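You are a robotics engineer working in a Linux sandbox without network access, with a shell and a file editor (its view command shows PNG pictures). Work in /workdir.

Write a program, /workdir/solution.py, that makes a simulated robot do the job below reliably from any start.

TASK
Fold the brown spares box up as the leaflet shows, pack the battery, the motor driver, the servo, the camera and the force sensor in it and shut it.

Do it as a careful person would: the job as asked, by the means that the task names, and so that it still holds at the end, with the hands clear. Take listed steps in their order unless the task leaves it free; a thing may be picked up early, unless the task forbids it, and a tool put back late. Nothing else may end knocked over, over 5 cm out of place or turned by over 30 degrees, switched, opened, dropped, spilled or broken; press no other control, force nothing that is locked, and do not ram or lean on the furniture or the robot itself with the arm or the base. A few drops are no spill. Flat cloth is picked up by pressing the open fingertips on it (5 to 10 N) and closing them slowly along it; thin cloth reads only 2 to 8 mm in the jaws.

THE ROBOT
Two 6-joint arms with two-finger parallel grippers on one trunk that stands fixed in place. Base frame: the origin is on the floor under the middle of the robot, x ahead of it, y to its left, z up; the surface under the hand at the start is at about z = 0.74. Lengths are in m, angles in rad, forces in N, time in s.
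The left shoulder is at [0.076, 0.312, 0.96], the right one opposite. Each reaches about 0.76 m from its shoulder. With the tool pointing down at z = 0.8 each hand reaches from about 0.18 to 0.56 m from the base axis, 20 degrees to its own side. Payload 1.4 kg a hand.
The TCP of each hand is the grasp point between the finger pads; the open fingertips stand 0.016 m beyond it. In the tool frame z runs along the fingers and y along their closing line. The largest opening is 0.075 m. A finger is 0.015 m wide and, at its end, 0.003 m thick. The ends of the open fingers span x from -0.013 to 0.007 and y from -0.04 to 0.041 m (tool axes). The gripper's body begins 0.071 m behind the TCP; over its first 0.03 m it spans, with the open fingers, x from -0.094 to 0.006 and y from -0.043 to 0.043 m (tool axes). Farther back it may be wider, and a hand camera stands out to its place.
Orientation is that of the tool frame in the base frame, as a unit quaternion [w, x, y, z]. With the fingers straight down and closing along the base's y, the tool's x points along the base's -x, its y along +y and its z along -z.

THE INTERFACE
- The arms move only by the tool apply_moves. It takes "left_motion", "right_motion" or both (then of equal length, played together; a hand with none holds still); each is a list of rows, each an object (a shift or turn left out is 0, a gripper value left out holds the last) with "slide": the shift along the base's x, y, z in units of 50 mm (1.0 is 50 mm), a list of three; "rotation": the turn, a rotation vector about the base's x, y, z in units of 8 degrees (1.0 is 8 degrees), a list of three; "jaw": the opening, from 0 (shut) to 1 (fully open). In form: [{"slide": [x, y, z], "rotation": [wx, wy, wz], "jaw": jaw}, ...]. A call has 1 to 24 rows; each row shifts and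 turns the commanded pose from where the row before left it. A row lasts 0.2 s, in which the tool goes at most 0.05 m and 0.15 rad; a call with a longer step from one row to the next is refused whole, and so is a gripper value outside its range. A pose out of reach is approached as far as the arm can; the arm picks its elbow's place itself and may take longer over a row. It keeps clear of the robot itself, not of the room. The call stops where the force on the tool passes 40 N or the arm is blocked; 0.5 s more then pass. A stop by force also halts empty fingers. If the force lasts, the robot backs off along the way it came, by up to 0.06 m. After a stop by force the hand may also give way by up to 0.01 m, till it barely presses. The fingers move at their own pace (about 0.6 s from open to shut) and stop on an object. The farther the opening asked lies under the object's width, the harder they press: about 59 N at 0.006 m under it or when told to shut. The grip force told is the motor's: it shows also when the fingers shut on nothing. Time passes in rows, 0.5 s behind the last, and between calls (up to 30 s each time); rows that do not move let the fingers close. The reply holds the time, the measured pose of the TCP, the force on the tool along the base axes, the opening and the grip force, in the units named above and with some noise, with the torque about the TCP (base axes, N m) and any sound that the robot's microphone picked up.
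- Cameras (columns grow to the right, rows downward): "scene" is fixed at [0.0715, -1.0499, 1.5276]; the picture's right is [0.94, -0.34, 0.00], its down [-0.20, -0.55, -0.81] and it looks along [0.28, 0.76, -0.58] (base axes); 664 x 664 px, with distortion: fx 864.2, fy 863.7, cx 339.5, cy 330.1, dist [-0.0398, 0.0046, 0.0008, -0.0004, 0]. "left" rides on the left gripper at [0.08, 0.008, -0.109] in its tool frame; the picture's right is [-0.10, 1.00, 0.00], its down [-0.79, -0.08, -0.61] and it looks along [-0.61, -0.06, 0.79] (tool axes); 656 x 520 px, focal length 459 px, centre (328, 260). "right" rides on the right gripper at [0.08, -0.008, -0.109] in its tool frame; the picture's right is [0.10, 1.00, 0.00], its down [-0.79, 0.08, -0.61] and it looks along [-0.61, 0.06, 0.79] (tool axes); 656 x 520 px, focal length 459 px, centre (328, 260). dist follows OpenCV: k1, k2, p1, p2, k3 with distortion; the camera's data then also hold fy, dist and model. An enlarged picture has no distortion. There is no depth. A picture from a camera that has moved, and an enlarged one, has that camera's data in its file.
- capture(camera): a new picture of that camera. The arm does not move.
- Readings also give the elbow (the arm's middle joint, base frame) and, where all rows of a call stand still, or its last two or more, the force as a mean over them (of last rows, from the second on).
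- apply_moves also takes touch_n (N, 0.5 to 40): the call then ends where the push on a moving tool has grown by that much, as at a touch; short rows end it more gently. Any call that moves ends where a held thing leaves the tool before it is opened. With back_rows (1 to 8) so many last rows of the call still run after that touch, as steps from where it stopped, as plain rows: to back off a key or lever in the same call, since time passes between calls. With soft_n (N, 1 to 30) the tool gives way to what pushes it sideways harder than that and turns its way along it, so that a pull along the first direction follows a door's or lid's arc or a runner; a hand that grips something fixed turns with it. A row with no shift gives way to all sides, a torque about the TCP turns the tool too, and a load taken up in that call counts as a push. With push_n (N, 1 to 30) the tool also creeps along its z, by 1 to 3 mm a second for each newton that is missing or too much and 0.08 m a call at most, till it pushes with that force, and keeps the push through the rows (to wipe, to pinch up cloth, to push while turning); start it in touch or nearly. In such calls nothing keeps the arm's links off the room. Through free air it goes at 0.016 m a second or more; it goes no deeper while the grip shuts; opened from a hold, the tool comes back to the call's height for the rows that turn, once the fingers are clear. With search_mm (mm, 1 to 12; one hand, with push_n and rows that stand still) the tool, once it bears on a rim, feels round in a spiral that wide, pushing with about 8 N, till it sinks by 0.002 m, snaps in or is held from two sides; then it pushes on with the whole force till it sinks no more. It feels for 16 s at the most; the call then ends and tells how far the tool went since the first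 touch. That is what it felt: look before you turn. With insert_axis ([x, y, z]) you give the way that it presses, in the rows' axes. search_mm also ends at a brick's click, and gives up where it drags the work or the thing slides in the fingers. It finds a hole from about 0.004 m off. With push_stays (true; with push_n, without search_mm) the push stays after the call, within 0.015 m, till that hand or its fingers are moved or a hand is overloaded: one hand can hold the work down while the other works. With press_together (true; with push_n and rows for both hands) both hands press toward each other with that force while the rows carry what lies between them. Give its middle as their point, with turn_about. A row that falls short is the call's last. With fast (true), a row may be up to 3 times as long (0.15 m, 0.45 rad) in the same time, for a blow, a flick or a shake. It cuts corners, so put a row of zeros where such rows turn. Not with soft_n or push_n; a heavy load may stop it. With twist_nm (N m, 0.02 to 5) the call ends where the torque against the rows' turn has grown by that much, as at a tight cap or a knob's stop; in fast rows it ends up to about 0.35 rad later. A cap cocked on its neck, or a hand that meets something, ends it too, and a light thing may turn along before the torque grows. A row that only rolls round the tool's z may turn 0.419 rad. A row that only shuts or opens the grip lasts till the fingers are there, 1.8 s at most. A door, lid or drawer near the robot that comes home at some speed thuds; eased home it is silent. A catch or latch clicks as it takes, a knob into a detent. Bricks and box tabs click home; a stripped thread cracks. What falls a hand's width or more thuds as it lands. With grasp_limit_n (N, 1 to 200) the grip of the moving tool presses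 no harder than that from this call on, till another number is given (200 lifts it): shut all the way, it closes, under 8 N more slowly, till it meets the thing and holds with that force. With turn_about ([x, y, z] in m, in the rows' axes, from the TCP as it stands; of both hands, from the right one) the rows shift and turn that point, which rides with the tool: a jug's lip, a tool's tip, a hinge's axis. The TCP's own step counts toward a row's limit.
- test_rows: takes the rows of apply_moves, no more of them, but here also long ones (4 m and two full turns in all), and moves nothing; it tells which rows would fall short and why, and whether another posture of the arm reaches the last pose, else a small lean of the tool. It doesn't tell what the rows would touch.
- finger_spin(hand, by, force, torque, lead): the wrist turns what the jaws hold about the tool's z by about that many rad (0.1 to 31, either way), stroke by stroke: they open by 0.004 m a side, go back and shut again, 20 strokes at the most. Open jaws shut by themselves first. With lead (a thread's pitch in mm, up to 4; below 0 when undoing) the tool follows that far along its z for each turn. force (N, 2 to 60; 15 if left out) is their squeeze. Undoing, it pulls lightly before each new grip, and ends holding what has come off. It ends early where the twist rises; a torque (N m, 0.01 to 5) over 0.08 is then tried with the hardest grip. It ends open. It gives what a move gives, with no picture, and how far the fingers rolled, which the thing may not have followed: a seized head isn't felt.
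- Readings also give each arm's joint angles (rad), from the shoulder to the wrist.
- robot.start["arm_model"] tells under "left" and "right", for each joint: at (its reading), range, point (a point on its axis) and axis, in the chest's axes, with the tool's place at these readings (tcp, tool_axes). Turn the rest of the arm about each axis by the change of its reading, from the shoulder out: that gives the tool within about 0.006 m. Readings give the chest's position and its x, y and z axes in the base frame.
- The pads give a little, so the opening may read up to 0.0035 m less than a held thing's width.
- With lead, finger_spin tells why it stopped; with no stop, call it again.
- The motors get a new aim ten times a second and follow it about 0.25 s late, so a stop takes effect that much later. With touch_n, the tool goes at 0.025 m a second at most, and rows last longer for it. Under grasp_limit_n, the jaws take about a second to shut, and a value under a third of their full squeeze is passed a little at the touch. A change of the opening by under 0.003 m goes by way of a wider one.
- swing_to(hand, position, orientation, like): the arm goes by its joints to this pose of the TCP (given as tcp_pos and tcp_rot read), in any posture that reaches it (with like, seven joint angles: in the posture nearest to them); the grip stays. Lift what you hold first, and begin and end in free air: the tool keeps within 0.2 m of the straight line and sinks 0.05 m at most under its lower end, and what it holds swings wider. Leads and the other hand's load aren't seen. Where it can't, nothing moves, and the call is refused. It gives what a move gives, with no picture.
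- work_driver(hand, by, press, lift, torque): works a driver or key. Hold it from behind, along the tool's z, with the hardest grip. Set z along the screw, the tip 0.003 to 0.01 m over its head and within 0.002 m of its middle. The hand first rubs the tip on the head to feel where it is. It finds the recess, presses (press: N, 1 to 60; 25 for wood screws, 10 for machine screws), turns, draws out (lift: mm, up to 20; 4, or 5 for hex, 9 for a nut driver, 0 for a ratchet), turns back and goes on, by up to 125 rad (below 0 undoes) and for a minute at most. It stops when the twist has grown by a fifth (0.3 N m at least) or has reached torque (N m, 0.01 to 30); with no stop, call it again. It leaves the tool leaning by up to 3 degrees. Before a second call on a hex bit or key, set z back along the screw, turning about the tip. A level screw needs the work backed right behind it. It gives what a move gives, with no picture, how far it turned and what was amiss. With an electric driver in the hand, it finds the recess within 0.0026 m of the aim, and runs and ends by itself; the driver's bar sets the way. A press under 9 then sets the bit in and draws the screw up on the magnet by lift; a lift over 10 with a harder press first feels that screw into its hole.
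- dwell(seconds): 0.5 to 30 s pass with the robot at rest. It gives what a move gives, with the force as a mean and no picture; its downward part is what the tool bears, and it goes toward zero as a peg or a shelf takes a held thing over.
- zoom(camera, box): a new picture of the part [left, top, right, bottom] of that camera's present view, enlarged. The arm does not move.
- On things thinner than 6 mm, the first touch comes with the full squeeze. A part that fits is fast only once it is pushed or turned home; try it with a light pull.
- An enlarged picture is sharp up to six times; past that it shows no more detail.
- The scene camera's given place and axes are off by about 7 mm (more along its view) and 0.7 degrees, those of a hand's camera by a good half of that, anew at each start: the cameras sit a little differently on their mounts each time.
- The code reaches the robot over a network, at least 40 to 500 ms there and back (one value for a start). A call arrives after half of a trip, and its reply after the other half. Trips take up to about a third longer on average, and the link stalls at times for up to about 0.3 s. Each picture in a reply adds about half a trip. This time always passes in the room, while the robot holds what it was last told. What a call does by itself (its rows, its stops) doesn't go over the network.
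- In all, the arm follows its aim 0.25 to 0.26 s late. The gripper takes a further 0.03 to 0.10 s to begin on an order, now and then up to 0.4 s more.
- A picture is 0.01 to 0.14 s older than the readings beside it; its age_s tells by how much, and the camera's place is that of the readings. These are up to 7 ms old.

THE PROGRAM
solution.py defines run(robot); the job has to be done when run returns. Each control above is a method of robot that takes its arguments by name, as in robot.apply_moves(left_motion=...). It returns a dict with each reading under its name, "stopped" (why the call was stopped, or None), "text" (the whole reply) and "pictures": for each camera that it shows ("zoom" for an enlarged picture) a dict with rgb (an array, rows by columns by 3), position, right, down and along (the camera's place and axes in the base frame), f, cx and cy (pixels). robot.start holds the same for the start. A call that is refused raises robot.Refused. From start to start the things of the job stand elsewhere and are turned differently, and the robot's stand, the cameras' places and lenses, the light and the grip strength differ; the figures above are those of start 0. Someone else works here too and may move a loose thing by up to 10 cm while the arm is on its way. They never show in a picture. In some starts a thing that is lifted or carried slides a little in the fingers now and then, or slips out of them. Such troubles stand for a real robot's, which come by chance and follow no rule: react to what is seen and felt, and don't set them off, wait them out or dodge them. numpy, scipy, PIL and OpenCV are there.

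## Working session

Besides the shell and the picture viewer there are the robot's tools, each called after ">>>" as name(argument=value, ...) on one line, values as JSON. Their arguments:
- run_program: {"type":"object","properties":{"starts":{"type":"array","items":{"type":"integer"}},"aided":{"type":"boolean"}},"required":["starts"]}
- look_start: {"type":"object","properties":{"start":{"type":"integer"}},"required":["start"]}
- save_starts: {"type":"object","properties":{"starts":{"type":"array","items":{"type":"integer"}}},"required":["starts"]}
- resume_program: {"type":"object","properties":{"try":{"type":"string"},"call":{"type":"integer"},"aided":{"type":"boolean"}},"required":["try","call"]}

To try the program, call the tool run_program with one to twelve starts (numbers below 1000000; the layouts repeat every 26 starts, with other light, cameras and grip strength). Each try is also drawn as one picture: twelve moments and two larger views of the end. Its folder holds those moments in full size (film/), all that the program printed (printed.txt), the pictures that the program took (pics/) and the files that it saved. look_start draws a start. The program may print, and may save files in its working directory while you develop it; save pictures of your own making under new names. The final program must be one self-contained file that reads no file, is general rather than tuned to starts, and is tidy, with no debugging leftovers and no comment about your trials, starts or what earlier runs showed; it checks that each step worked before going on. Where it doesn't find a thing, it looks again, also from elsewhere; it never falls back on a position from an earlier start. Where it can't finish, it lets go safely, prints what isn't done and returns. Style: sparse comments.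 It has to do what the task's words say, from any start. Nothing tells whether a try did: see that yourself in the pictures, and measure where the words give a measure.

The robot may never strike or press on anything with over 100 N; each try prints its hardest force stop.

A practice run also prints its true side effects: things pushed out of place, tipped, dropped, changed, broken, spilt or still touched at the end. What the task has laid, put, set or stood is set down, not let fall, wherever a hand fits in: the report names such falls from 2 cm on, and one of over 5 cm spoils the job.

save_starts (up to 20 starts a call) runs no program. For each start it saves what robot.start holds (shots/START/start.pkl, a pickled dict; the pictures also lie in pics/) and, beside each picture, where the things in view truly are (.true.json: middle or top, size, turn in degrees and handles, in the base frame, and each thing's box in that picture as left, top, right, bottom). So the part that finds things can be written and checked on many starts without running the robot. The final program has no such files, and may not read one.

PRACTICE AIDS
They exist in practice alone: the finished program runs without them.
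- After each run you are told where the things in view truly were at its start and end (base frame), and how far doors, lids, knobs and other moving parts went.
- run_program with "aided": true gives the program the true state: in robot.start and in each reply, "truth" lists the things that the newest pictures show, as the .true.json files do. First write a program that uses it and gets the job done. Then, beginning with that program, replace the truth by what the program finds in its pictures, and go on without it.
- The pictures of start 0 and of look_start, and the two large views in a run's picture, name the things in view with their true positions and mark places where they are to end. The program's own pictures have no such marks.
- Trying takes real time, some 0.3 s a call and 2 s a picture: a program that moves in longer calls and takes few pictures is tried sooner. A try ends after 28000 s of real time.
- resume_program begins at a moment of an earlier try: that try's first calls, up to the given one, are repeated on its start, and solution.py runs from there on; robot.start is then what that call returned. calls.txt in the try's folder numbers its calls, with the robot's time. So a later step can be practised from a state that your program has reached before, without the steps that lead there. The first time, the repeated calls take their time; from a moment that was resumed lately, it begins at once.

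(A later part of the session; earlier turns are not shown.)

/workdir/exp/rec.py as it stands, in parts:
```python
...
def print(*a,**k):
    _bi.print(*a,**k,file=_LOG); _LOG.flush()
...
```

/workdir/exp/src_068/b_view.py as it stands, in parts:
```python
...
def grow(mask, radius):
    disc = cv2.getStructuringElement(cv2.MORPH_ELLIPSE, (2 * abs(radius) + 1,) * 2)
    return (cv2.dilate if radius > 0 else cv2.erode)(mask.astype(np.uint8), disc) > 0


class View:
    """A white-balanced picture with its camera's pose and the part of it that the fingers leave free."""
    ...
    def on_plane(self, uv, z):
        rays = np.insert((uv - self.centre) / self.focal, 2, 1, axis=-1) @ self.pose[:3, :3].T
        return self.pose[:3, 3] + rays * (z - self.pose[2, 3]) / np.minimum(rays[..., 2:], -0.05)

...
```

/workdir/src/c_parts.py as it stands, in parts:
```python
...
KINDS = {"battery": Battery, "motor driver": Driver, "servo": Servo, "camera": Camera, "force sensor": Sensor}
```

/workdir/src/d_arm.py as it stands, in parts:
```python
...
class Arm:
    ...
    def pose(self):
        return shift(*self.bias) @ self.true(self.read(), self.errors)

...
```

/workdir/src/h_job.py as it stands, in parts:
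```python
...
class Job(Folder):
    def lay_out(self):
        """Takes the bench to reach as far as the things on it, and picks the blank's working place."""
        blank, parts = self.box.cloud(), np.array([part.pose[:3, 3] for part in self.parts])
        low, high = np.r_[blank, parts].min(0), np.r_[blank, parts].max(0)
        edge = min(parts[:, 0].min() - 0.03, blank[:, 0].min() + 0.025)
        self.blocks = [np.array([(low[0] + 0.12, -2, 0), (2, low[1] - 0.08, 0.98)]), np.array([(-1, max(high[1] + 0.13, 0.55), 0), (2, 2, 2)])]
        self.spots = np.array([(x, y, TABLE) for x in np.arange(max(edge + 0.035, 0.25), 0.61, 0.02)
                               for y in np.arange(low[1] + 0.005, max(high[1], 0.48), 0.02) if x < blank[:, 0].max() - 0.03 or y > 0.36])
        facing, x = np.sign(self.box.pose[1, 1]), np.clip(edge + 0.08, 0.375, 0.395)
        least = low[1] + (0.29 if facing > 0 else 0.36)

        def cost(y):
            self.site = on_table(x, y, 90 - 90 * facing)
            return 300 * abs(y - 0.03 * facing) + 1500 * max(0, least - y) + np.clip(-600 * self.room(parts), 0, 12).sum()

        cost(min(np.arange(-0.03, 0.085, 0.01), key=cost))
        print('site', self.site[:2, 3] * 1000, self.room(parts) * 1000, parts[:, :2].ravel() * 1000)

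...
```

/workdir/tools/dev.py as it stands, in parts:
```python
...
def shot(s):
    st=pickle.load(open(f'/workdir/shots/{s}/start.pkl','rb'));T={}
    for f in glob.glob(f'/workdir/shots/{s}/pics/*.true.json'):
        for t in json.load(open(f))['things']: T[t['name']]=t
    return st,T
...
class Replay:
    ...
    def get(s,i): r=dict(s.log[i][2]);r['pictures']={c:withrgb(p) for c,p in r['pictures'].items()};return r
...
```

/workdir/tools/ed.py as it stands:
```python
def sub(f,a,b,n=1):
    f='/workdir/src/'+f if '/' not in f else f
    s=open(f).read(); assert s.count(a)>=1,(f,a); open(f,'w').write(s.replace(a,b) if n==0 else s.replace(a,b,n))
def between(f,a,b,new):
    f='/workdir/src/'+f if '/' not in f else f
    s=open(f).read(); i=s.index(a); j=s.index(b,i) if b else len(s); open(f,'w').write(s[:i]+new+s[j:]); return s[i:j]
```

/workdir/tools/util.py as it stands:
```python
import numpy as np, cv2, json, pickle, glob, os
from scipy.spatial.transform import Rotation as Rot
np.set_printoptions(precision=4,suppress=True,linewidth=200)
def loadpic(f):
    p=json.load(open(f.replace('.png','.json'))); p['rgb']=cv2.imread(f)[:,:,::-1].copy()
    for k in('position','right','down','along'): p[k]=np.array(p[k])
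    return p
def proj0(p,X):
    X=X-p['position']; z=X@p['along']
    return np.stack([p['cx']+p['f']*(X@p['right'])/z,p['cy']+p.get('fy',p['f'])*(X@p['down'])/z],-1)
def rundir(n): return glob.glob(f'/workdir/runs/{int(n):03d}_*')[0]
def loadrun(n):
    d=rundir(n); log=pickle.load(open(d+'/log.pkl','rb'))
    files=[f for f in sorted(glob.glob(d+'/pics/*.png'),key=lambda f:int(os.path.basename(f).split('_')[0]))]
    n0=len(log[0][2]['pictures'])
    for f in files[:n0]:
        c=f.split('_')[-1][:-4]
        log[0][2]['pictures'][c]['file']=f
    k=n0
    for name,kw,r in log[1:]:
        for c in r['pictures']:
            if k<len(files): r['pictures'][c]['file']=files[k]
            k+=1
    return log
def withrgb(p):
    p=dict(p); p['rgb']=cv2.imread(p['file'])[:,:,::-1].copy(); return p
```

```bash
cd /workdir && ./py - <<'E' 2>&1 | cut -c1-400
from dev import *
S=pickle.load(open('/workdir/set.pkl','rb'))
print([k for k in S[5]['T'] if not k.startswith('brown')])
for s in range(13):
    T=S[s]['T']
    print(s,[(k[:8],np.round(v['centre'][:2],2).tolist(),v.get('yaw')) for k,v in T.items() if 'centre' in v and not k.startswith('brown')])
E
cat tools/top.py; ./py tools/top.py 5 9 10 0
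```

```text
['battery', 'servo', 'camera', 'force sensor', 'spares box leaflet', 'motor driver']
0 [('battery', [0.44, 0.38], -148.0), ('motor dr', [0.54, 0.4], 115.0), ('servo', [0.47, -0.35], 67.0), ('camera', [0.29, -0.38], 87.0), ('force se', [0.43, 0.29], -47.0)]
1 [('battery', [0.52, 0.48], -34.0), ('motor dr', [0.66, 0.49], -159.0), ('servo', [0.41, -0.23], -115.0), ('camera', [0.49, -0.17], -130.0), ('force se', [0.64, 0.4], 128.0)]
2 [('battery', [0.36, 0.11], -49.0), ('motor dr', [0.62, 0.24], 14.0), ('camera', [0.56, -0.43], 99.0), ('force se', [0.66, 0.37], 91.0), ('servo', [0.37, -0.36], -76.0)]
3 [('motor dr', [0.62, 0.31], 154.0), ('servo', [0.37, -0.37], -116.0), ('camera', [0.36, -0.26], -77.0), ('force se', [0.67, 0.18], 52.0), ('battery', [0.42, 0.28], 21.0)]
4 [('battery', [0.25, 0.38], -69.0), ('motor dr', [0.38, 0.5], 169.0), ('servo', [0.22, -0.18], 145.0), ('camera', [0.39, -0.27], -10.0), ('force se', [0.6, 0.24], -163.0)]
5 [('battery', [0.64, 0.21], -47.0), ('servo', [0.28, -0.34], 121.0), ('camera', [0.28, -0.21], 38.0), ('force se', [0.37, 0.37], -64.0), ('spares b', [0.81, 0.03], -89.0), ('motor dr', [0.53, 0.43], 95.0)]
6 [('battery', [0.56, 0.36], 32.0), ('motor dr', [0.7, 0.38], 8.0), ('servo', [0.32, -0.17], 46.0), ('camera', [0.31, -0.28], -98.0), ('force se', [0.36, 0.34], 55.0)]
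7 [('battery', [0.6, 0.46], 95.0), ('motor dr', [0.53, 0.35], -92.0), ('servo', [0.29, -0.2], -96.0), ('camera', [0.52, -0.25], -110.0), ('force se', [0.34, 0.43], -4.0), ('top tool', [0.61, -0.7], None)]
8 [('battery', [0.36, 0.41], 129.0), ('motor dr', [0.62, 0.2], 121.0), ('servo', [0.35, -0.26], 132.0), ('camera', [0.51, -0.28], -151.0), ('force se', [0.48, 0.37], -61.0)]
9 [('motor dr', [0.21, 0.2], 73.0), ('servo', [0.23, -0.1], -87.0), ('camera', [0.23, -0.23], 179.0), ('force se', [0.52, 0.4], -164.0), ('battery', [0.26, 0.5], 39.0), ('socket', [0.49, -0.57], -92.0)]
10 [('battery', [0.38, 0.33], 14.0), ('motor dr', [0.65, 0.39], -5.0), ('servo', [0.36, -0.32], -7.0), ('camera', [0.5, -0.32], -155.0), ('force se', [0.73, 0.31], 101.0)]
11 [('battery', [0.54, 0.48], -136.0), ('motor dr', [0.65, 0.44], 128.0), ('servo', [0.4, -0.21], 82.0), ('camera', [0.49, -0.15], 75.0), ('force se', [0.39, 0.48], -84.0)]
12 [('battery', [0.3, 0.41], -165.0), ('motor dr', [0.57, 0.33], 171.0), ('servo', [0.24, -0.24], -152.0), ('camera', [0.32, -0.25], -32.0), ('force se', [0.27, 0.53], 72.0), ('socket', [0.49, -0.62], -92.0)]
import sys; sys.path.insert(0,'tools')
from flat import *
ims=[]
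S=420
def px(x,y): return (int((0.6-y)*S),int((0.9-x)*S))
for s in map(int,sys.argv[1:]):
    st=pickle.load(open(f'shots/{s}/start.pkl','rb'));T={}
    for f in glob.glob(f'shots/{s}/pics/*.true.json'):
        for t in json.load(open(f))['things']: T[t['name']]=t
    v,u=np.mgrid[:int(.85*S),:int(1.15*S)]
    X=np.stack([0.9-v/S,0.6-u/S,0*u+0.74],-1)
    p=st['pictures']['scene'];p={k:np.array(x) for k,x in p.items()}
    uv=proj0(p,X).astype(np.float32); im=cv2.remap(p['rgb'][:,:,::-1].copy(),uv[...,0],uv[...,1],1)
    b=T['brown spares box'];a=np.radians(b['yaw']);R=np.array([[np.cos(a),-np.sin(a)],[np.sin(a),np.cos(a)]])
    for P in POLY: cv2.polylines(im,[np.array([px(*(R@q*1e-3+b['centre'][:2])) for q in np.array(P)])],True,(0,0,255))
    for n in ['battery','motor driver','force sensor','servo','camera']:
        if n in T: cv2.circle(im,px(*T[n]['centre'][:2]),12,(0,255,0))
    for x in (0.2,0.4,0.6): cv2.line(im,px(x,1),px(x,-1),(255,200,0))
    cv2.line(im,px(0,0),px(1,0),(255,200,0))
    for y in(.3,-.3):cv2.circle(im,px(.06,y),int(.52*S),(255,0,255))
    cv2.putText(im,str(s),(5,25),0,0.8,(0,255,255),2); ims.append(im)
while len(ims)%4: ims.append(ims[0]*0)
cv2.imwrite('v/a.png',np.vstack([np.hstack(ims[i:i+4]) for i in range(0,len(ims),4)]))
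```

View /workdir/v/a.png

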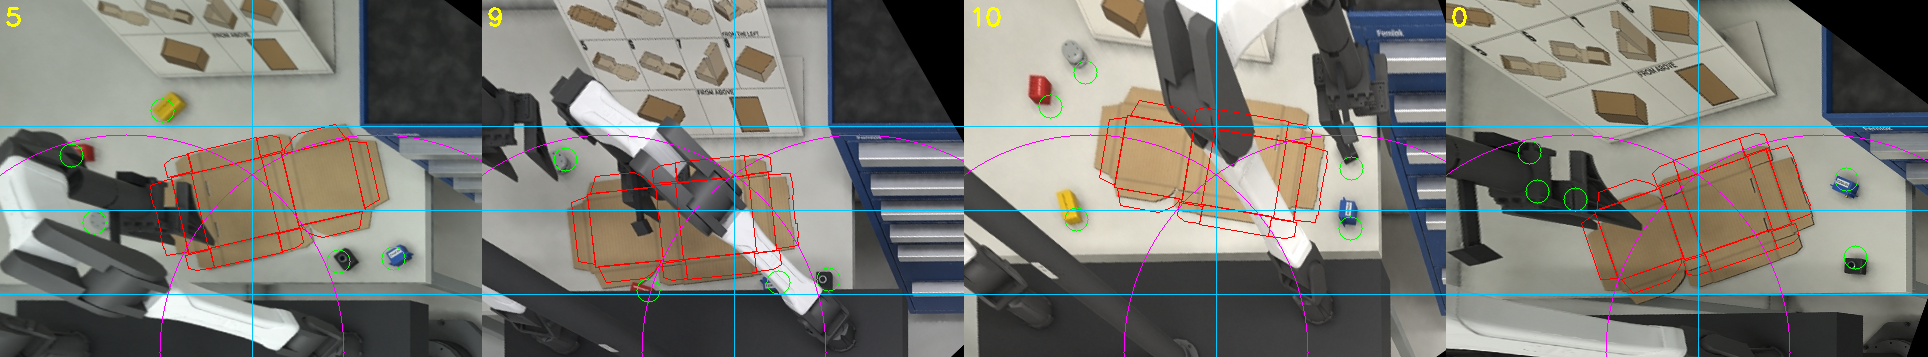

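```bash
cd /workdir && ./py - <<'E' 2>&1 | cut -c1-400
from dev import *
S=pickle.load(open('/workdir/set.pkl','rb'))
ims=[]
for s in range(13):
    st=shot(s)[0];v=View(st['pictures']['scene'])
    m=grow(grow(v.tint<-0.5,2),-2)
    n,l,stats,_=cv2.connectedComponentsWithStats(m.astype(np.uint8))
    big=np.isin(l,[i for i in range(1,n) if stats[i,4]>1200])
    P=v.on_plane(np.argwhere(big)[:,::-1]+0.5,0.975)
    T=S[s]['T'];ys=[T[k]['centre'][1] for k in KINDS];xs=[T[k]['centre'][0] for k in KINDS]
    if len(P): 
        c=P[np.argmax(P[:,1]-0.4*P[:,0])]
        print(s,v.pose[:3,3].round(2),'corner',c[:2].round(3),'ymax',P[:,1].max().round(3),'low',min(xs),min(ys))
    else: print(s,v.pose[:3,3].round(2),'none')
    im=np.array(st['pictures']['scene']['rgb'])[:,:,::-1].copy();im[big]=(0,255,0);ims.append(cv2.resize(im,(330,330)))
ims+=[ims[0]*0]*2
cv2.imwrite('v/a.png',np.vstack([np.hstack(ims[i:i+5]) for i in range(0,15,5)]))
E
```

```text
0 [ 0.07 -1.05  1.53] corner [ 0.462 -0.522] ymax -0.521 low 0.286 -0.376
1 [ 0.25 -0.6   1.6 ] corner [ 0.581 -0.367] ymax -0.366 low 0.411 -0.229
2 [0.31 0.22 1.84] corner [ 0.514 -0.333] ymax -0.331 low 0.364 -0.426
3 [ 0.27 -0.78  1.46] corner [ 0.536 -0.46 ] ymax -0.46 low 0.355 -0.368
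4 [-0.29 -1.13  1.84] corner [ 0.454 -0.365] ymax -0.362 low 0.215 -0.269
5 [-0.03 -1.21  2.01] corner [ 0.486 -0.437] ymax -0.434 low 0.278 -0.336
6 [ 0.21 -0.54  1.5 ] corner [ 0.505 -0.418] ymax -0.412 low 0.313 -0.285
7 [ 0.16 -0.08  1.89] corner [ 0.487 -0.362] ymax -0.359 low 0.293 -0.249
8 [-0.5  -1.5   2.05] corner [ 0.503 -0.43 ] ymax -0.429 low 0.35 -0.279
9 [-0.44 -0.68  2.1 ] corner [ 0.301 -0.354] ymax -0.303 low 0.209 -0.226
10 [-0.68 -0.78  1.94] corner [-0.001 -0.585] ymax -0.408 low 0.356 -0.322
11 [ 0.1  -0.88  1.53] corner [ 0.544 -0.322] ymax -0.32 low 0.388 -0.208
12 [ 0.12 -1.05  1.56] corner [ 0.445 -0.363] ymax -0.361 low 0.243 -0.25
```

View /workdir/v/a.png

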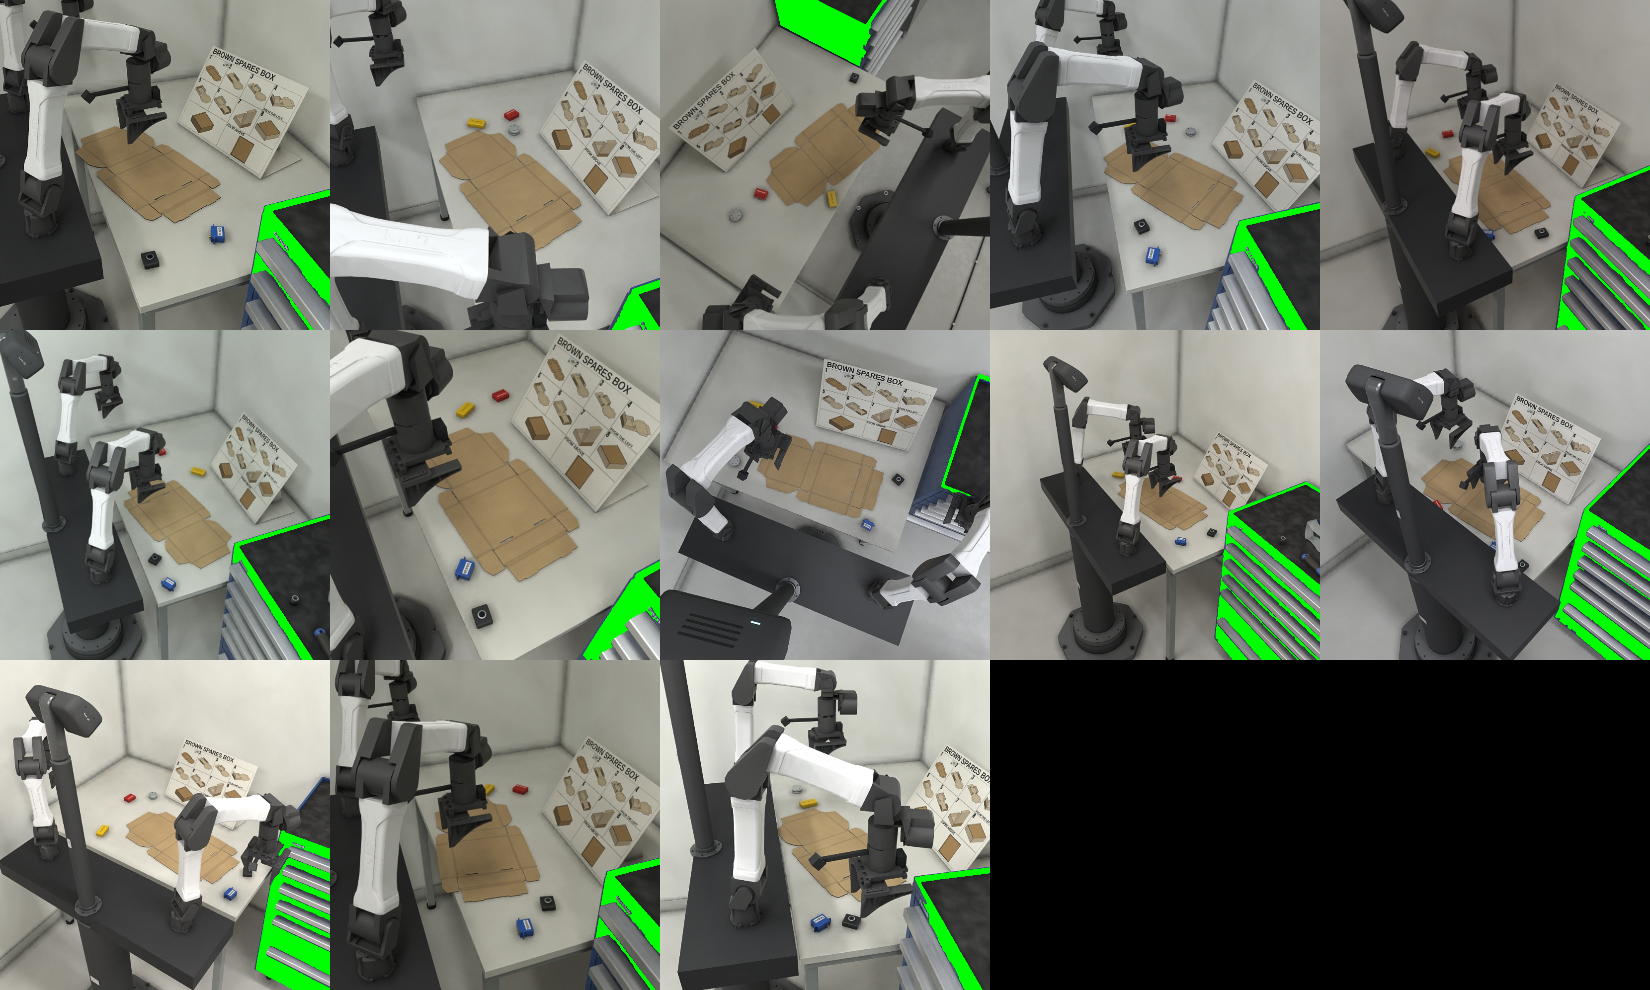

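```bash
cd /workdir && ./py - <<'E'
from ed import *
sub('src/h_job.py',"(0.29 if facing > 0 else 0.36)","(0.29 if facing > 0 else 0.4)")
E
(./py tools/dry2.py all 5 7 2>&1 | grep -v '^hold\|^solo\|^pick\|^packed' | cut -c1-250) ; ./mk main
```

```text
=== layout 5
site [375.  70.] [ 58.2475 117.771    2.1867 -67.1716  20.2552] [ 638.  213.  530.  430.  284. -336.  278. -207.  370.  374.]
room [0.058 0.118 0.002 0.015 0.02 ] [[0.64, 0.21], [0.53, 0.43], [0.28, -0.34], [0.52, -0.33], [0.37, 0.37]] 20.200000000000003
held  -44.0 36.0
held  -44.00000000000001 36.0
held  -47.22901547686347 36.0
held  -47.22901547686347 36.0
[[35.0, 32.0, 180], [2.0, -28.0, 90], [-40.0, 35.0, 0], [50.0, -27.0, 180], [-48.0, -26.0, 180]]
sim 477 111 65 cpu 38 plan 0.1
=== layout 7
site [375.  60.] [ 89.4522 -32.4234  -1.6831  40.25   -34.4473] [ 605.  455.  534.  351.  293. -195.  519. -249.  336.  433.]
room [ 0.089  0.026 -0.002  0.04   0.009] [[0.6, 0.46], [0.5, 0.48], [0.29, -0.2], [0.52, -0.25], [0.34, 0.48]] 36.0
held  -44.0 36.0
held  -44.00000000000001 36.0
   LIMIT right -1 ['r', 'roll_front', 'tuck_front', 'go']
   LIMIT right -15 ['r', 'roll_front', 'tuck_front', 'go']
   LIMIT right -8 ['r', 'roll_front', 'tuck_front', 'go']
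held  -47.22901547686347 36.0
held  -47.22901547686347 36.0
[[35.0, 36.0, 180], [2.0, -28.0, -90], [-40.0, 31.0, 180], [50.0, -27.0, -90], [-48.0, -26.0, 0]]
sim 492 110 68 cpu 37 plan 0.2
```

>>> run_program(starts=[7,5,4,10], aided=true)

```text
start 7: the program ran to its end; ended at 677 s after 303 calls; force stops 1, the hardest at 40 N; side effects: none; picture: runs/070_start7/film.png
truly, at the start (base frame, m): brown spares box middle [0.429, -0.003, 0.741], turned 4.0 degrees; battery middle [0.605, 0.455, 0.749], turned 95.0 degrees; brown spares box inside top [0.428, -0.001, 0.743], turned 4.0 degrees; motor driver middle [0.534, 0.351, 0.749], turned -92.0 degrees; servo middle [0.293, -0.195, 0.75], turned -96.0 degrees; camera middle [0.519, -0.249, 0.75], turned -110.0 degrees; force sensor middle [0.336, 0.433, 0.749], turned -4.0 degrees; brown spares box left lid wing middle [0.309, 0.209, 0.741], turned to 0.0 degrees (shut 90.0, open 0.0); brown spares box lid middle [0.415, 0.213, 0.741], turned to 0.0 degrees (shut 90.0, open 0.0); brown spares box left back ear middle [0.306, 0.099, 0.741], turned to 0.0 degrees (shut 90.0, open 0.0); brown spares box lid flap middle [0.408, 0.313, 0.741], turned to 0.0 degrees (shut 90.0, open 0.0); brown spares box back wall middle [0.421, 0.107, 0.741], turned to -0.0 degrees (shut 90.0, open 0.0); brown spares box right lid wing middle [0.52, 0.223, 0.741], turned to 0.0 degrees (shut 90.0, open 0.0); brown spares box left side middle [0.313, -0.011, 0.741], turned to 0.0 degrees (shut 90.0, open 0.0); brown spares box right back ear middle [0.537, 0.114, 0.741], turned to 0.0 degrees (shut 90.0, open 0.0); top tool chest drawer middle [0.611, -0.7, 0.872], slid to 0.0 (shut 0.0, open 0.375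)
truly, at the end (base frame, m): brown spares box middle [0.389, 0.088, 0.741], turned 1.0 degrees; battery middle [0.605, 0.455, 0.749], turned 95.0 degrees; brown spares box inside top [0.389, 0.09, 0.743], turned 1.0 degrees; motor driver middle [0.514, 0.451, 0.749], turned -91.0 degrees; servo middle [0.293, -0.195, 0.75], turned -96.0 degrees; camera middle [0.519, -0.249, 0.75], turned -110.0 degrees; force sensor middle [0.334, 0.457, 0.749], turned 27.0 degrees; brown spares box left lid wing middle [0.278, 0.305, 0.742], turned to 0.3 degrees (shut 90.0, open 0.0); brown spares box lid flap middle [0.381, 0.405, 0.742], turned to 0.0 degrees (shut 90.0, open 0.0); brown spares box lid middle [0.384, 0.304, 0.742], turned to -0.0 degrees (shut 90.0, open 0.0); brown spares box left back ear middle [0.312, 0.169, 0.773], turned to 89.9 degrees (shut 90.0, open 0.0); brown spares box back wall middle [0.386, 0.199, 0.742], turned to 0.0 degrees (shut 90.0, open 0.0); brown spares box right lid wing middle [0.489, 0.31, 0.742], turned to 0.3 degrees (shut 90.0, open 0.0); brown spares box right back ear middle [0.463, 0.174, 0.774], turned to 88.7 degrees (shut 90.0, open 0.0); brown spares box left side middle [0.289, 0.086, 0.764], turned to 69.5 degrees (shut 90.0, open 0.0); brown spares box right side middle [0.49, 0.091, 0.764], turned to 67.0 degrees (shut 90.0, open 0.0)
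truly, parts that move: brown spares box left lid wing turns from 90 (shut) to 0 (open) degrees: 0 at the start, 0 to 0.4 on the way, 0.3 at the end; brown spares box lid turns from 90 (shut) to 0 (open) degrees: 0 at the start, -0.3 to 0.1 on the way, -0 at the end; brown spares box left back ear turns from 90 (shut) to 0 (open) degrees: 0 at the start, -0.1 to 172 on the way, 89.9 at the end; brown spares box lid flap turns from 90 (shut) to 0 (open) degrees: 0 at the start, 0 to 0 on the way, 0 at the end; brown spares box back wall turns from 90 (shut) to 0 (open) degrees: -0 at the start, -0 to 0.4 on the way, 0 at the end; brown spares box right lid wing turns from 90 (shut) to 0 (open) degrees: 0 at the start, 0 to 0.3 on the way, 0.3 at the end; brown spares box left side turns from 90 (shut) to 0 (open) degrees: 0 at the start, 0 to 133.9 on the way, 69.5 at the end; brown spares box right back ear turns from 90 (shut) to 0 (open) degrees: 0 at the start, 0 to 172 on the way, 88.7 at the end

start 5: the program ran to its end; ended at 184 s after 88 calls; force stops 0; side effects: none; picture: runs/070_start5/film.png
truly, at the start (base frame, m): brown spares box middle [0.417, 0.04, 0.741], turned -167.0 degrees; battery middle [0.638, 0.213, 0.749], turned -47.0 degrees; brown spares box inside top [0.417, 0.038, 0.743], turned -167.0 degrees; motor driver middle [0.53, 0.43, 0.749], turned 95.0 degrees; servo middle [0.284, -0.336, 0.75], turned 121.0 degrees; camera middle [0.278, -0.207, 0.75], turned 38.0 degrees; force sensor middle [0.37, 0.374, 0.749], turned -64.0 degrees; brown spares box right side middle [0.304, 0.014, 0.741], turned to 0.0 degrees (shut 90.0, open 0.0); brown spares box right back ear middle [0.328, -0.093, 0.741],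 turned to 0.0 degrees (shut 90.0, open 0.0); brown spares box right front ear middle [0.279, 0.124, 0.741], turned to -0.0 degrees (shut 90.0, open 0.0); brown spares box back wall middle [0.441, -0.068, 0.741], turned to -0.0 degrees (shut 90.0, open 0.0); brown spares box right lid wing middle [0.362, -0.197, 0.741], turned to 0.0 degrees (shut 90.0, open 0.0); brown spares box lid middle [0.465, -0.171, 0.741], turned to 0.0 degrees (shut 90.0, open 0.0); brown spares box front wall middle [0.392, 0.148, 0.741], turned to -0.0 degrees (shut 90.0, open 0.0); brown spares box wall top middle [0.386, 0.175, 0.741], turned to -0.0 degrees (shut 90.0, open 0.0); brown spares box inner wall middle [0.38, 0.201, 0.741], turned to 0.0 degrees (shut 90.0, open 0.0)
truly, at the end (base frame, m): brown spares box middle [0.372, 0.073, 0.741], turned -168.0 degrees; battery middle [0.638, 0.213, 0.749], turned -47.0 degrees; brown spares box inside top [0.372, 0.071, 0.743], turned -168.0 degrees; motor driver middle [0.53, 0.43, 0.749], turned 95.0 degrees; servo middle [0.284, -0.336, 0.75], turned 121.0 degrees; camera middle [0.52, -0.332, 0.75], turned 30.0 degrees; force sensor middle [0.37, 0.374, 0.749], turned -64.0 degrees; brown spares box wall top middle [0.343, 0.208, 0.742], turned to -0.0 degrees (shut 90.0, open 0.0); brown spares box front wall middle [0.349, 0.181, 0.742], turned to 0.0 degrees (shut 90.0, open 0.0); brown spares box lid flap middle [0.439, -0.238, 0.741], turned to -0.0 degrees (shut 90.0, open 0.0); brown spares box right lid wing middle [0.315, -0.164, 0.742], turned to 0.0 degrees (shut 90.0, open 0.0); brown spares box right front ear middle [0.235, 0.158, 0.742], turned to -0.0 degrees (shut 90.0, open 0.0); brown spares box lid middle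 [0.418, -0.139, 0.742], turned to -0.0 degrees (shut 90.0, open 0.0); brown spares box right back ear middle [0.282, -0.059, 0.742], turned to 0.2 degrees (shut 90.0, open 0.0); socket middle [0.54, -0.671, 0.974], turned -92.0 degrees; brown spares box right side middle [0.259, 0.048, 0.742], turned to 0.2 degrees (shut 90.0, open 0.0)
truly, parts that move: brown spares box right side turns from 90 (shut) to 0 (open) degrees: 0 at the start, 0 to 0.2 on the way, 0.2 at the end; brown spares box right back ear turns from 90 (shut) to 0 (open) degrees: 0 at the start, 0 to 0.2 on the way, 0.2 at the end; brown spares box right front ear turns from 90 (shut) to 0 (open) degrees: -0 at the start, -0 to -0 on the way, -0 at the end; brown spares box back wall turns from 90 (shut) to 0 (open) degrees: -0 at the start, -0 to 0.1 on the way, 0 at the end; brown spares box right lid wing turns from 90 (shut) to 0 (open) degrees: 0 at the start, 0 to 0 on the way, 0 at the end; brown spares box lid turns from 90 (shut) to 0 (open) degrees: 0 at the start, -0.1 to 0 on the way, -0 at the end; brown spares box front wall turns from 90 (shut) to 0 (open) degrees: -0 at the start, -0 to 0.4 on the way, 0 at the end; brown spares box wall top turns from 90 (shut) to 0 (open) degrees: -0 at the start, -0 to -0 on the way, -0 at the end

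start 4: the program ran to its end; ended at 746 s after 292 calls; force stops 0; side effects: none; picture: runs/070_start4/film.png
truly, at the start (base frame, m): brown spares box middle [0.374, -0.024, 0.741], turned 1.0 degrees; battery middle [0.25, 0.385, 0.749], turned -69.0 degrees; brown spares box inside top [0.374, -0.022, 0.743], turned 1.0 degrees; motor driver middle [0.376, 0.496, 0.749], turned 169.0 degrees; servo middle [0.215, -0.185, 0.75], turned 145.0 degrees; camera middle [0.387, -0.269, 0.75], turned -10.0 degrees; force sensor middle [0.597, 0.242, 0.749], turned -163.0 degrees; brown spares box lid flap middle [0.366, 0.294, 0.741], turned to 0.0 degrees (shut 90.0, open 0.0); brown spares box lid middle [0.368, 0.193, 0.741], turned to 0.0 degrees (shut 90.0, open 0.0); brown spares box front wall middle [0.377, -0.134, 0.741], turned to -0.0 degrees (shut 90.0, open 0.0); brown spares box left front ear middle [0.261, -0.139, 0.741], turned to -0.0 degrees (shut 90.0, open 0.0); brown spares box left side middle [0.258, -0.027, 0.741], turned to 0.0 degrees (shut 90.0, open 0.0); brown spares box wall top middle [0.377, -0.162, 0.741], turned to -0.0 degrees (shut 90.0, open 0.0); brown spares box inner wall middle [0.378, -0.189, 0.741], turned to 0.0 degrees (shut 90.0, open 0.0); brown spares box right lid wing middle [0.474, 0.198, 0.741], turned to 0.0 degrees (shut 90.0, open 0.0); brown spares box left lid wing middle [0.263, 0.193, 0.741], turned to 0.0 degrees (shut 90.0, open 0.0)
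truly, at the end (base frame, m): brown spares box middle [0.375, 0.021, 0.741], turned 4.0 degrees; battery middle [0.246, 0.45, 0.749], turned 1.0 degrees; brown spares box inside top [0.375, 0.023, 0.743], turned 4.0 degrees; motor driver middle [0.376, 0.496, 0.749], turned 169.0 degrees; servo middle [0.215, -0.185, 0.75], turned 145.0 degrees; camera middle [0.387, -0.269, 0.75], turned -10.0 degrees; force sensor middle [0.597, 0.242, 0.749], turned -163.0 degrees; brown spares box lid flap middle [0.353, 0.337, 0.742], turned to 0.0 degrees (shut 90.0, open 0.0); brown spares box left lid wing middle [0.254, 0.232, 0.742], turned to 0.1 degrees (shut 90.0, open 0.0); brown spares box lid middle [0.36, 0.237, 0.742], turned to -0.0 degrees (shut 90.0, open 0.0); brown spares box right lid wing middle [0.465, 0.247, 0.742], turned to 0.2 degrees (shut 90.0, open 0.0); socket middle [0.49, -0.621, 0.974], turned -92.0 degrees; brown spares box inner wall middle [0.384, -0.105, 0.777], turned to 7.3 degrees (shut 90.0, open 0.0); brown spares box left back ear middle [0.295, 0.099, 0.773], turned to 89.2 degrees (shut 90.0, open 0.0); brown spares box back wall middle [0.368, 0.131, 0.742], turned to 0.0 degrees (shut 90.0, open 0.0); brown spares box wall top middle [0.385, -0.113, 0.751], turned to 92.3 degrees (shut 90.0, open 0.0)
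truly, parts that move: brown spares box lid flap turns from 90 (shut) to 0 (open) degrees: 0 at the start, 0 to 0 on the way, 0 at the end; brown spares box lid turns from 90 (shut) to 0 (open) degrees: 0 at the start, -0.3 to 0.1 on the way, -0 at the end; brown spares box front wall turns from 90 (shut) to 0 (open) degrees: -0 at the start, -1 to 26.5 on the way, 6.7 at the end; brown spares box left front ear turns from 90 (shut) to 0 (open) degrees: -0 at the start, -0 to 142.6 on the way, 82.4 at the end; brown spares box left side turns from 90 (shut) to 0 (open) degrees: 0 at the start, 0 to 128.7 on the way, 70.1 at the end; brown spares box wall top turns from 90 (shut) to 0 (open) degrees: -0 at the start, -0.2 to 156.4 on the way, 92.3 at the end; brown spares box inner wall turns from 90 (shut) to 0 (open) degrees: 0 at the start, -0.4 to 19 on the way, 7.3 at the end; brown spares box right lid wing turns from 90 (shut) to 0 (open) degrees: 0 at the start, 0 to 0.3 on the way, 0.2 at the end

start 10: the program ran to its end; ended at 426 s after 173 calls; force stops 1, the hardest at 40 N; side effects: none; picture: runs/070_start10/film.png
truly, at the start (base frame, m): brown spares box middle [0.488, -0.067, 0.741], turned -10.0 degrees; battery middle [0.377, 0.331, 0.749], turned 14.0 degrees; motor driver middle [0.647, 0.394, 0.749], turned -5.0 degrees; servo middle [0.356, -0.32, 0.75], turned -7.0 degrees; camera middle [0.499, -0.322, 0.75], turned -155.0 degrees; force sensor middle [0.727, 0.311, 0.749], turned 101.0 degrees; brown spares box inner wall middle [0.461, -0.23, 0.741], turned to 0.0 degrees (shut 90.0, open 0.0); brown spares box left front ear middle [0.355, -0.159, 0.741], turned to -0.0 degrees (shut 90.0, open 0.0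); brown spares box wall top middle [0.465, -0.203, 0.741], turned to -0.0 degrees (shut 90.0, open 0.0); brown spares box front wall middle [0.47, -0.176, 0.741], turned to -0.0 degrees (shut 90.0, open 0.0)
truly, at the end (base frame, m): brown spares box middle [0.394, 0.029, 0.741], turned -1.0 degrees; battery middle [0.38, 0.46, 0.749], turned 0.0 degrees; brown spares box inside top [0.394, 0.031, 0.743], turned -1.0 degrees; motor driver middle [0.647, 0.394, 0.749], turned -5.0 degrees; servo middle [0.356, -0.32, 0.75], turned -7.0 degrees; camera middle [0.499, -0.322, 0.75], turned -155.0 degrees; force sensor middle [0.727, 0.311, 0.749], turned 101.0 degrees; brown spares box lid flap middle [0.401, 0.346, 0.742], turned to 0.0 degrees (shut 90.0, open 0.0); brown spares box left lid wing middle [0.293, 0.251, 0.742], turned to 0.3 degrees (shut 90.0, open 0.0); brown spares box lid middle [0.399, 0.245, 0.742], turned to -0.1 degrees (shut 90.0, open 0.0); brown spares box left back ear middle [0.3, 0.141, 0.765], turned to 0.2 degrees (shut 90.0, open 0.0); brown spares box right lid wing middle [0.504, 0.246, 0.742], turned to 0.2 degrees (shut 90.0, open 0.0); brown spares box inner wall middle [0.391, -0.136, 0.743], turned to 1.4 degrees (shut 90.0, open 0.0); brown spares box back wall middle [0.397, 0.14, 0.742], turned to 0.1 degrees (shut 90.0, open 0.0); brown spares box left front ear middle [0.297, -0.081, 0.765], turned to 3.0 degrees (shut 90.0, open 0.0); brown spares box wall top middle [0.392, -0.109, 0.742], turned to 0.6 degrees (shut 90.0, open 0.0)
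truly, parts that move: brown spares box inner wall turns from 90 (shut) to 0 (open) degrees: 0 at the start, 0 to 1.4 on the way, 1.4 at the end; brown spares box left front ear turns from 90 (shut) to 0 (open) degrees: -0 at the start, -0.1 to 15.9 on the way, 3 at the end; brown spares box wall top turns from 90 (shut) to 0 (open) degrees: -0 at the start, -0.1 to 0.6 on the way, 0.6 at the end; brown spares box front wall turns from 90 (shut) to 0 (open) degrees: -0 at the start, -1.9 to 0.3 on the way, 0.3 at the end; brown spares box left lid wing turns from 90 (shut) to 0 (open) degrees: 0 at the start, 0 to 0.3 on the way, 0.3 at the end; brown spares box left back ear turns from 90 (shut) to 0 (open) degrees: 0 at the start, 0 to 0.4 on the way, 0.2 at the end; brown spares box left side turns from 90 (shut) to 0 (open) degrees: 0 at the start, 0 to 130.8 on the way, 76.8 at the end; brown spares box lid flap turns from 90 (shut) to 0 (open) degrees: 0 at the start, 0 to 0 on the way, 0 at the end
```

```bash
cd /workdir; ./lg 070_start5 70; echo; ./lg 070_start10 60
```

```text
#20 t50 r 188,207,35 d 1,1,-2 F 0,-1,-1 w35.5 | box 417,40,-167
#21 t53 r -20,387,37 d -2,0,1 F 4,-1,-0 w35.3 | box 417,40,-167
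#22 t56 r -20,387,1 d -1,-0,2 F -5,1,5 w35.3 | box 417,40,-167
#23 t59 r -20,387,73 d 0,-1,-2 F -4,0,-1 w45.5 | box 417,40,-167
#24 t63 r 207,376,200 d 1,-1,1 F -1,1,1 w45.5 | box 417,40,-167
#25 t67 l -0,60,43 d 1,1,1 F 3,-5,0 w75.1 | box 417,40,-167
  #26 fit 152/168 box 417,40,-166.8 cam -0,-0,-1,6,-4,0
#27 t70 l 0,60,3 d 1,-1,-1 F 1,-1,10 w75.0 | box 417,40,-167
#28 t72 l 48,20,3 d -8,7,0 F -4,5,12 w74.6 | box 387,65,-168
#29 t73 l 11,54,3 d -3,-1,-1 F -4,4,13 w74.7 | box 381,70,-167
#30 t76 l 0,60,93 d -2,-0,-2 F -0,-1,-2 w74.7 | box 381,70,-167
  #31 fit 218/229 box 382,71,-167.1 cam -0,-0,-2,8,-5,-0
#32 t79 r 178,411,200 d 1,-1,1 F -0,-0,2 w45.5 | box 381,70,-167
#33 t81 l 0,60,43 d 0,-0,1 F 3,-3,2 w74.7 | box 381,70,-167
  #34 fit 158/172 box 382,72,-166.8 cam -0,-0,-2,8,-5,0
#35 t85 l 0,60,3 d 2,1,-1 F -0,1,11 w74.6 | box 381,70,-167
#36 t86 l 21,59,3 d -7,6,-1 F -4,5,11 w74.6 | box 381,70,-167
#37 t88 l 10,57,3 d -4,2,-1 F -6,3,12 w74.6 | box 377,72,-167
#38 t89 l 6,58,3 d -1,0,-2 F -5,3,13 w74.4 | box 375,73,-167
#39 t92 l 0,60,93 d -0,1,-1 F 1,-1,-1 w75.3 | box 375,73,-167
  #40 fit 216/232 box 375,73,-167.0 cam 0,-0,-2,11,-5,-0
#41 t95 r 173,415,200 d 1,-1,1 F 0,0,0 w45.5 | box 375,73,-167
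#42 t97 l 0,60,43 d 1,-0,1 F 3,-3,0 w75.3 | box 375,73,-167
  #43 fit 151/169 box 376,75,-166.7 cam -0,-0,-2,8,-5,0
#44 t100 l 0,60,3 d 2,-1,-1 F 1,2,10 w74.9 | box 375,73,-167
#45 t102 l 16,63,3 d -3,0,-1 F -4,-0,9 w74.9 | box 373,73,-168
#46 t103 l 5,60,3 d -2,-1,-1 F -1,-3,8 w75.0 | box 373,73,-168
#47 t106 l 0,60,93 d -1,-1,-2 F -2,2,-2 w75.3 | box 373,73,-168
  #48 fit 224/232 box 374,73,-167.2 cam -0,-0,-3,9,-5,-0
#49 t109 r 170,416,200 d 1,-1,1 F 0,-0,1 w45.5 | box 373,73,-168
#50 t111 l 0,60,43 d 1,0,2 F -1,0,1 w75.3 | box 373,73,-168
  #51 fit 157/173 box 374,74,-167.0 cam -0,-0,-2,7,-5,0
#52 t114 l -0,60,3 d 3,-1,-1 F 4,-4,11 w74.8 | box 373,73,-168
#53 t116 l 14,63,3 d -0,-0,-1 F -0,-3,11 w74.8 | box 373,73,-168
#54 t119 l 0,60,93 d -2,-0,-3 F 1,-1,-1 w75.1 | box 373,73,-168
  #55 fit 221/227 box 374,73,-167.2 cam -0,-0,-2,9,-5,-0
#56 t122 r 170,416,200 d 1,-1,1 F -1,0,0 w45.5 | box 373,73,-168
#57 t124 l -0,60,43 d 1,1,1 F 0,1,1 w75.1 | box 373,73,-168
  #58 fit 157/172 box 375,74,-167.0 cam -0,-0,-2,7,-5,0
#59 t127 l 0,60,3 d 2,-0,-1 F 3,-3,12 w74.7 | box 373,73,-168
#60 t129 l 14,63,3 d -3,1,-2 F -0,-1,10 w74.7 | box 373,73,-168
#61 t132 l -0,60,93 d -2,0,-2 F -2,1,-2 w75.5 | box 373,73,-168
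  #62 fit 217/231 box 373,73,-167.3 cam 0,-0,-2,11,-5,-0
#63 t135 r 169,416,200 d 1,-1,1 F 1,1,-0 w45.5 | box 373,73,-168
#64 t137 l 0,60,43 d 1,-0,1 F 2,-2,2 w75.5 | box 373,73,-168
  #65 fit 156/172 box 374,74,-167.1 cam -0,-0,-2,8,-5,0
#66 t140 l 0,60,3 d 2,-1,-2 F 1,-2,12 w74.7 | box 373,73,-168
#67 t142 l 14,62,3 d -2,1,-1 F -3,3,9 w74.7 | box 373,73,-168
#68 t145 l -0,60,93 d 0,-0,-2 F -0,-0,-2 w75.2 | box 372,73,-168
  #69 fit 223/230 box 373,73,-167.3 cam -0,-0,-2,10,-5,-0
#70 t148 r 168,416,200 d 1,-1,0 F 0,0,0 w45.5 | box 372,73,-168
#71 t150 l 0,60,43 d 1,0,1 F 1,-2,1 w75.2 | box 372,73,-168
  #72 fit 157/171 box 374,74,-167.0 cam -0,-0,-2,7,-5,0
#73 t153 l -0,60,3 d 2,-0,-1 F 2,1,11 w74.9 | box 372,73,-168
#74 t155 l 13,63,3 d -2,1,-1 F -2,5,8 w74.9 | box 372,73,-168
#75 t158 l 0,60,93 d -2,-0,-1 F 0,0,-2 w75.2 | box 372,73,-168
  #76 fit 220/230 box 373,74,-167.3 cam -0,-0,-2,9,-5,-0
#77 t160 r 169,417,200 d 1,-1,0 F -0,-1,-0 w45.5 | box 372,73,-168
#78 t163 l -0,60,43 d 1,1,-1 F 1,-3,1 w75.2 | box 372,73,-168
  #79 fit 156/171 box 373,74,-167.2 cam -0,-0,-2,7,-4,0
#80 t166 l 0,60,3 d 2,-1,-1 F 2,-0,11 w75.1 | box 372,73,-168
#81 t168 l 13,63,3 d -0,0,-1 F -3,4,12 w74.8 | box 372,73,-168
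#82 t171 l 0,60,93 d -1,-1,-3 F -0,0,-1 w74.9 | box 372,73,-168
  #83 fit 221/229 box 373,73,-167.4 cam -0,-0,-2,9,-4,-0
Stopped, as the blank would not slide into place. Not done: fold the tray, fold the lid, pack the parts, shut the box.
#84 t174 l 10,63,118 d -1,-1,-1 F 0,0,-1 w74.9 r 167,416,200 d 0,-1,1 F -2,1,0 w57.3 | box 372,73,-168
#85 t175 l 10,63,118 d -0,0,-1 F -1,-1,-2 w74.9 | box 372,73,-168
#86 t176 r 167,416,200 d 0,-1,1 F 3,-1,-1 w57.3 | box 372,73,-168
#87 t182 l 6,-306,200 d 0,-0,-0 F 3,0,-2 w74.9 | box 372,73,-168
#88 t184 r 167,416,200 d -0,-1,1 F 1,-1,-1 w57.3 | box 372,73,-168

solo left side left 0 4.0 36.0
#120 t268 l -88,0,69 d 0,1,-1 F 3,-2,-1 w74.9 | box 392,28,-2
  #121 fit 183/205 box 400,26,-2.3 cam -0,-0,-1,14,-8,-0
#122 t272 l -84,-0,7 d 1,2,-1 F -2,-1,19 w74.5 | box 392,28,-2
#123 t275 l -59,-0,12 d -4,-1,0 F -2,2,13 w29.9 | box 392,28,-2 ls=124
held box 392,28,-2 -44.92769440332222 36.0
#125 t282 l -91,0,84 d 1,-2,-1 F 1,-0,-2 w74.8 | box 392,28,-2 ls=71
  #126 fit 184/221 box 399,27,-2.0 cam -0,-0,-1,13,-4,0 ls=71~1(71) lfe=-0~1(-0) lbe=-8~8(0)
solo left side left 0 4.0 36.0
#127 t286 l -78,0,69 d 1,-1,1 F -3,2,0 w74.8 | box 392,28,-2
  #128 fit 186/222 box 401,28,-1.9 cam -0,-0,-1,13,-7,0 lbe=-8~8(0)
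#129 t291 l -74,0,7 d -0,1,-1 F -1,-2,20 w74.6 | box 392,28,-2
#130 t294 l -52,-0,13 d -4,-0,0 F 1,-0,15 w35.8 | box 391,28,-2 ls=131
held box 391,28,-2 -54.29626548615749 36.0
#132 t302 l -91,0,84 d 3,-1,-1 F 2,-2,-2 w74.9 | box 391,28,-2 ls=77
  #133 fit 199/230 box 399,27,-2.1 cam -0,-0,-1,11,-6,-0 ls=76~1(77) lfe=-0~1(-0) lbe=-8~8(0)
hold 12 420 0.039 0.0 75
#134 t313 l 35,30,43 d 1,-1,1 F -6,2,0 w74.9 | box 391,28,-2
  #135 fit 138/150 box 403,29,-1.4 cam -0,-0,-1,4,-4,0 lbe=-8~8(0)
#136 t316 l 35,30,3 d -2,1,-2 F -0,2,20 w74.5 | box 391,28,-2
#137 t321 r -123,-117,24 d -1,0,-0 F -0,-1,1 w0.0 | box 391,28,-2
#138 t324 r -89,-57,32 d -21,-30,2 F -7,-10,2 w39.5 | box 393,29,-2 iw=1 lfe=15 fw=-2 ls=102
#139 t328 r -87,-55,33 d -21,-32,2 F -7,-8,2 w33.7 | box 393,29,-2
#140 t330 r -88,-97,82 d -1,1,-1 F 1,4,-0 w44.8 | box 394,28,-2 lfe=3 fw=-0 ls=77
#141 t332 r -80,-163,110 d -0,0,-0 F 1,-0,-2 w74.6 | box 394,28,-2
  #142 fit 239/287 box 405,24,-1.5 cam -0,0,0,-7,-13,0 lfe=3~1(3) lbe=5~1(0)
hold 12 402 0.038 0.0 None
#143 t339 r -120,-119,24 d -1,0,2 F 1,-1,2 w0.0 | box 394,28,-2
#144 t343 r -89,-57,32 d -20,-28,1 F -6,-7,2 w39.9 | box 394,28,-2 lfe=15 fw=-2 ls=102
#145 t346 r -87,-55,33 d -20,-28,1 F -6,-8,2 w34.0 | box 394,28,-2
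#146 t349 r -88,-97,82 d -2,3,-2 F -1,1,-2 w45.1 | box 395,28,-1 lfe=3 fw=-0 ls=77
#147 t351 r -80,-163,110 d 0,-1,-1 F 0,2,-1 w74.9 | box 395,28,-1
  #148 fit 226/270 box 405,24,-1.1 cam -0,0,0,-6,-11,0 lfe=3~1(3) lbe=3~1(0)
hold 12 407 0.037 0.0 None
#149 t358 r -121,-119,24 d -1,1,2 F 0,-1,2 w0.0 | box 395,28,-1
#150 t361 r -89,-57,32 d -20,-29,1 F -7,-8,3 w39.1 | box 394,28,-1 lfe=15 fw=-2 ls=102
#151 t366 r -87,-55,33 d -20,-28,1 F -3,-5,2 w34.2 | box 394,28,-1 ls=101
#152 t369 r -88,-97,82 d -2,3,-1 F 0,3,-2 w44.9 | box 395,28,-1 lfe=4 fw=0 ls=77
#153 t371 r -80,-163,110 d 1,2,0 F -1,-1,-1 w74.7 | box 395,28,-1
  #154 fit 237/291 box 405,24,-1.0 cam -0,-0,0,-5,-9,0 lfe=4~1(4)
hold 12 409 0.037 0.0 None
#155 t378 r -120,-119,24 d -1,1,2 F 0,-1,1 w0.0 | box 395,28,-1
#156 t381 r -89,-57,32 d -20,-30,0 F -6,-8,4 w39.7 | box 395,28,-1 lfe=15 fw=-2 ls=102
#158 t387 r -87,-55,33 d -11,-11,-1 F -3,-3,1 w33.9 | box 395,28,-1 lfe=2 fw=-0 ls=115
#159 t390 r -88,-97,82 d -1,2,-1 F 1,2,-1 w44.7 | box 395,28,-1 ls=77
#160 t392 r -80,-163,110 d 1,1,-0 F 0,1,-1 w75.1 | box 395,28,-1
  #161 fit 221/277 box 405,24,-1.1 cam -0,-0,-0,-5,-10,0 lfe=2~1(2)
hold 12 409 0.037 0.0 None
#162 t399 r -121,-118,24 d -1,1,2 F 1,0,2 w0.0 | box 395,28,-1
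#163 t402 r -89,-57,32 d -18,-37,4 F -5,-12,3 w40.0 | box 395,28,-1 lfe=16 fw=-2 ls=102
#165 t409 r -87,-55,33 d -18,-37,4 F -4,-10,2 w33.3 | box 395,29,-1 lfe=14
#166 t412 r -88,-97,82 d -1,3,-1 F 2,2,-1 w45.5 | box 395,29,-1 lfe=3 fw=0 ls=77
#167 t414 r -80,-163,110 d 0,1,1 F -2,-1,-0 w74.9 | box 395,29,-1
  #168 fit 222/282 box 405,25,-1.3 cam -0,-0,1,-5,-10,0 lfe=3~1(3)
Stopped, as the left front ear would not stay in. Not done: fold the tray, fold the lid, pack the parts, shut the box.
#169 t417 l 33,34,80 d -0,2,-4 F 1,0,-2 w75.0 r -80,-164,136 d 1,-0,-0 F -1,1,-2 w74.9 | box 394,29,-1
#170 t418 l 33,34,80 d -0,2,-2 F -2,1,-1 w75.0 | box 394,29,-1
#171 t419 r -80,-164,136 d 1,0,-0 F 1,1,-2 w74.9 | box 394,29,-1
#172 t422 l -113,343,200 d -1,0,-1 F -1,-2,-1 w75.0 | box 394,29,-1
#173 t426 r -97,-397,200 d 1,0,0 F -2,-1,-1 w74.9 | box 394,29,-1
```

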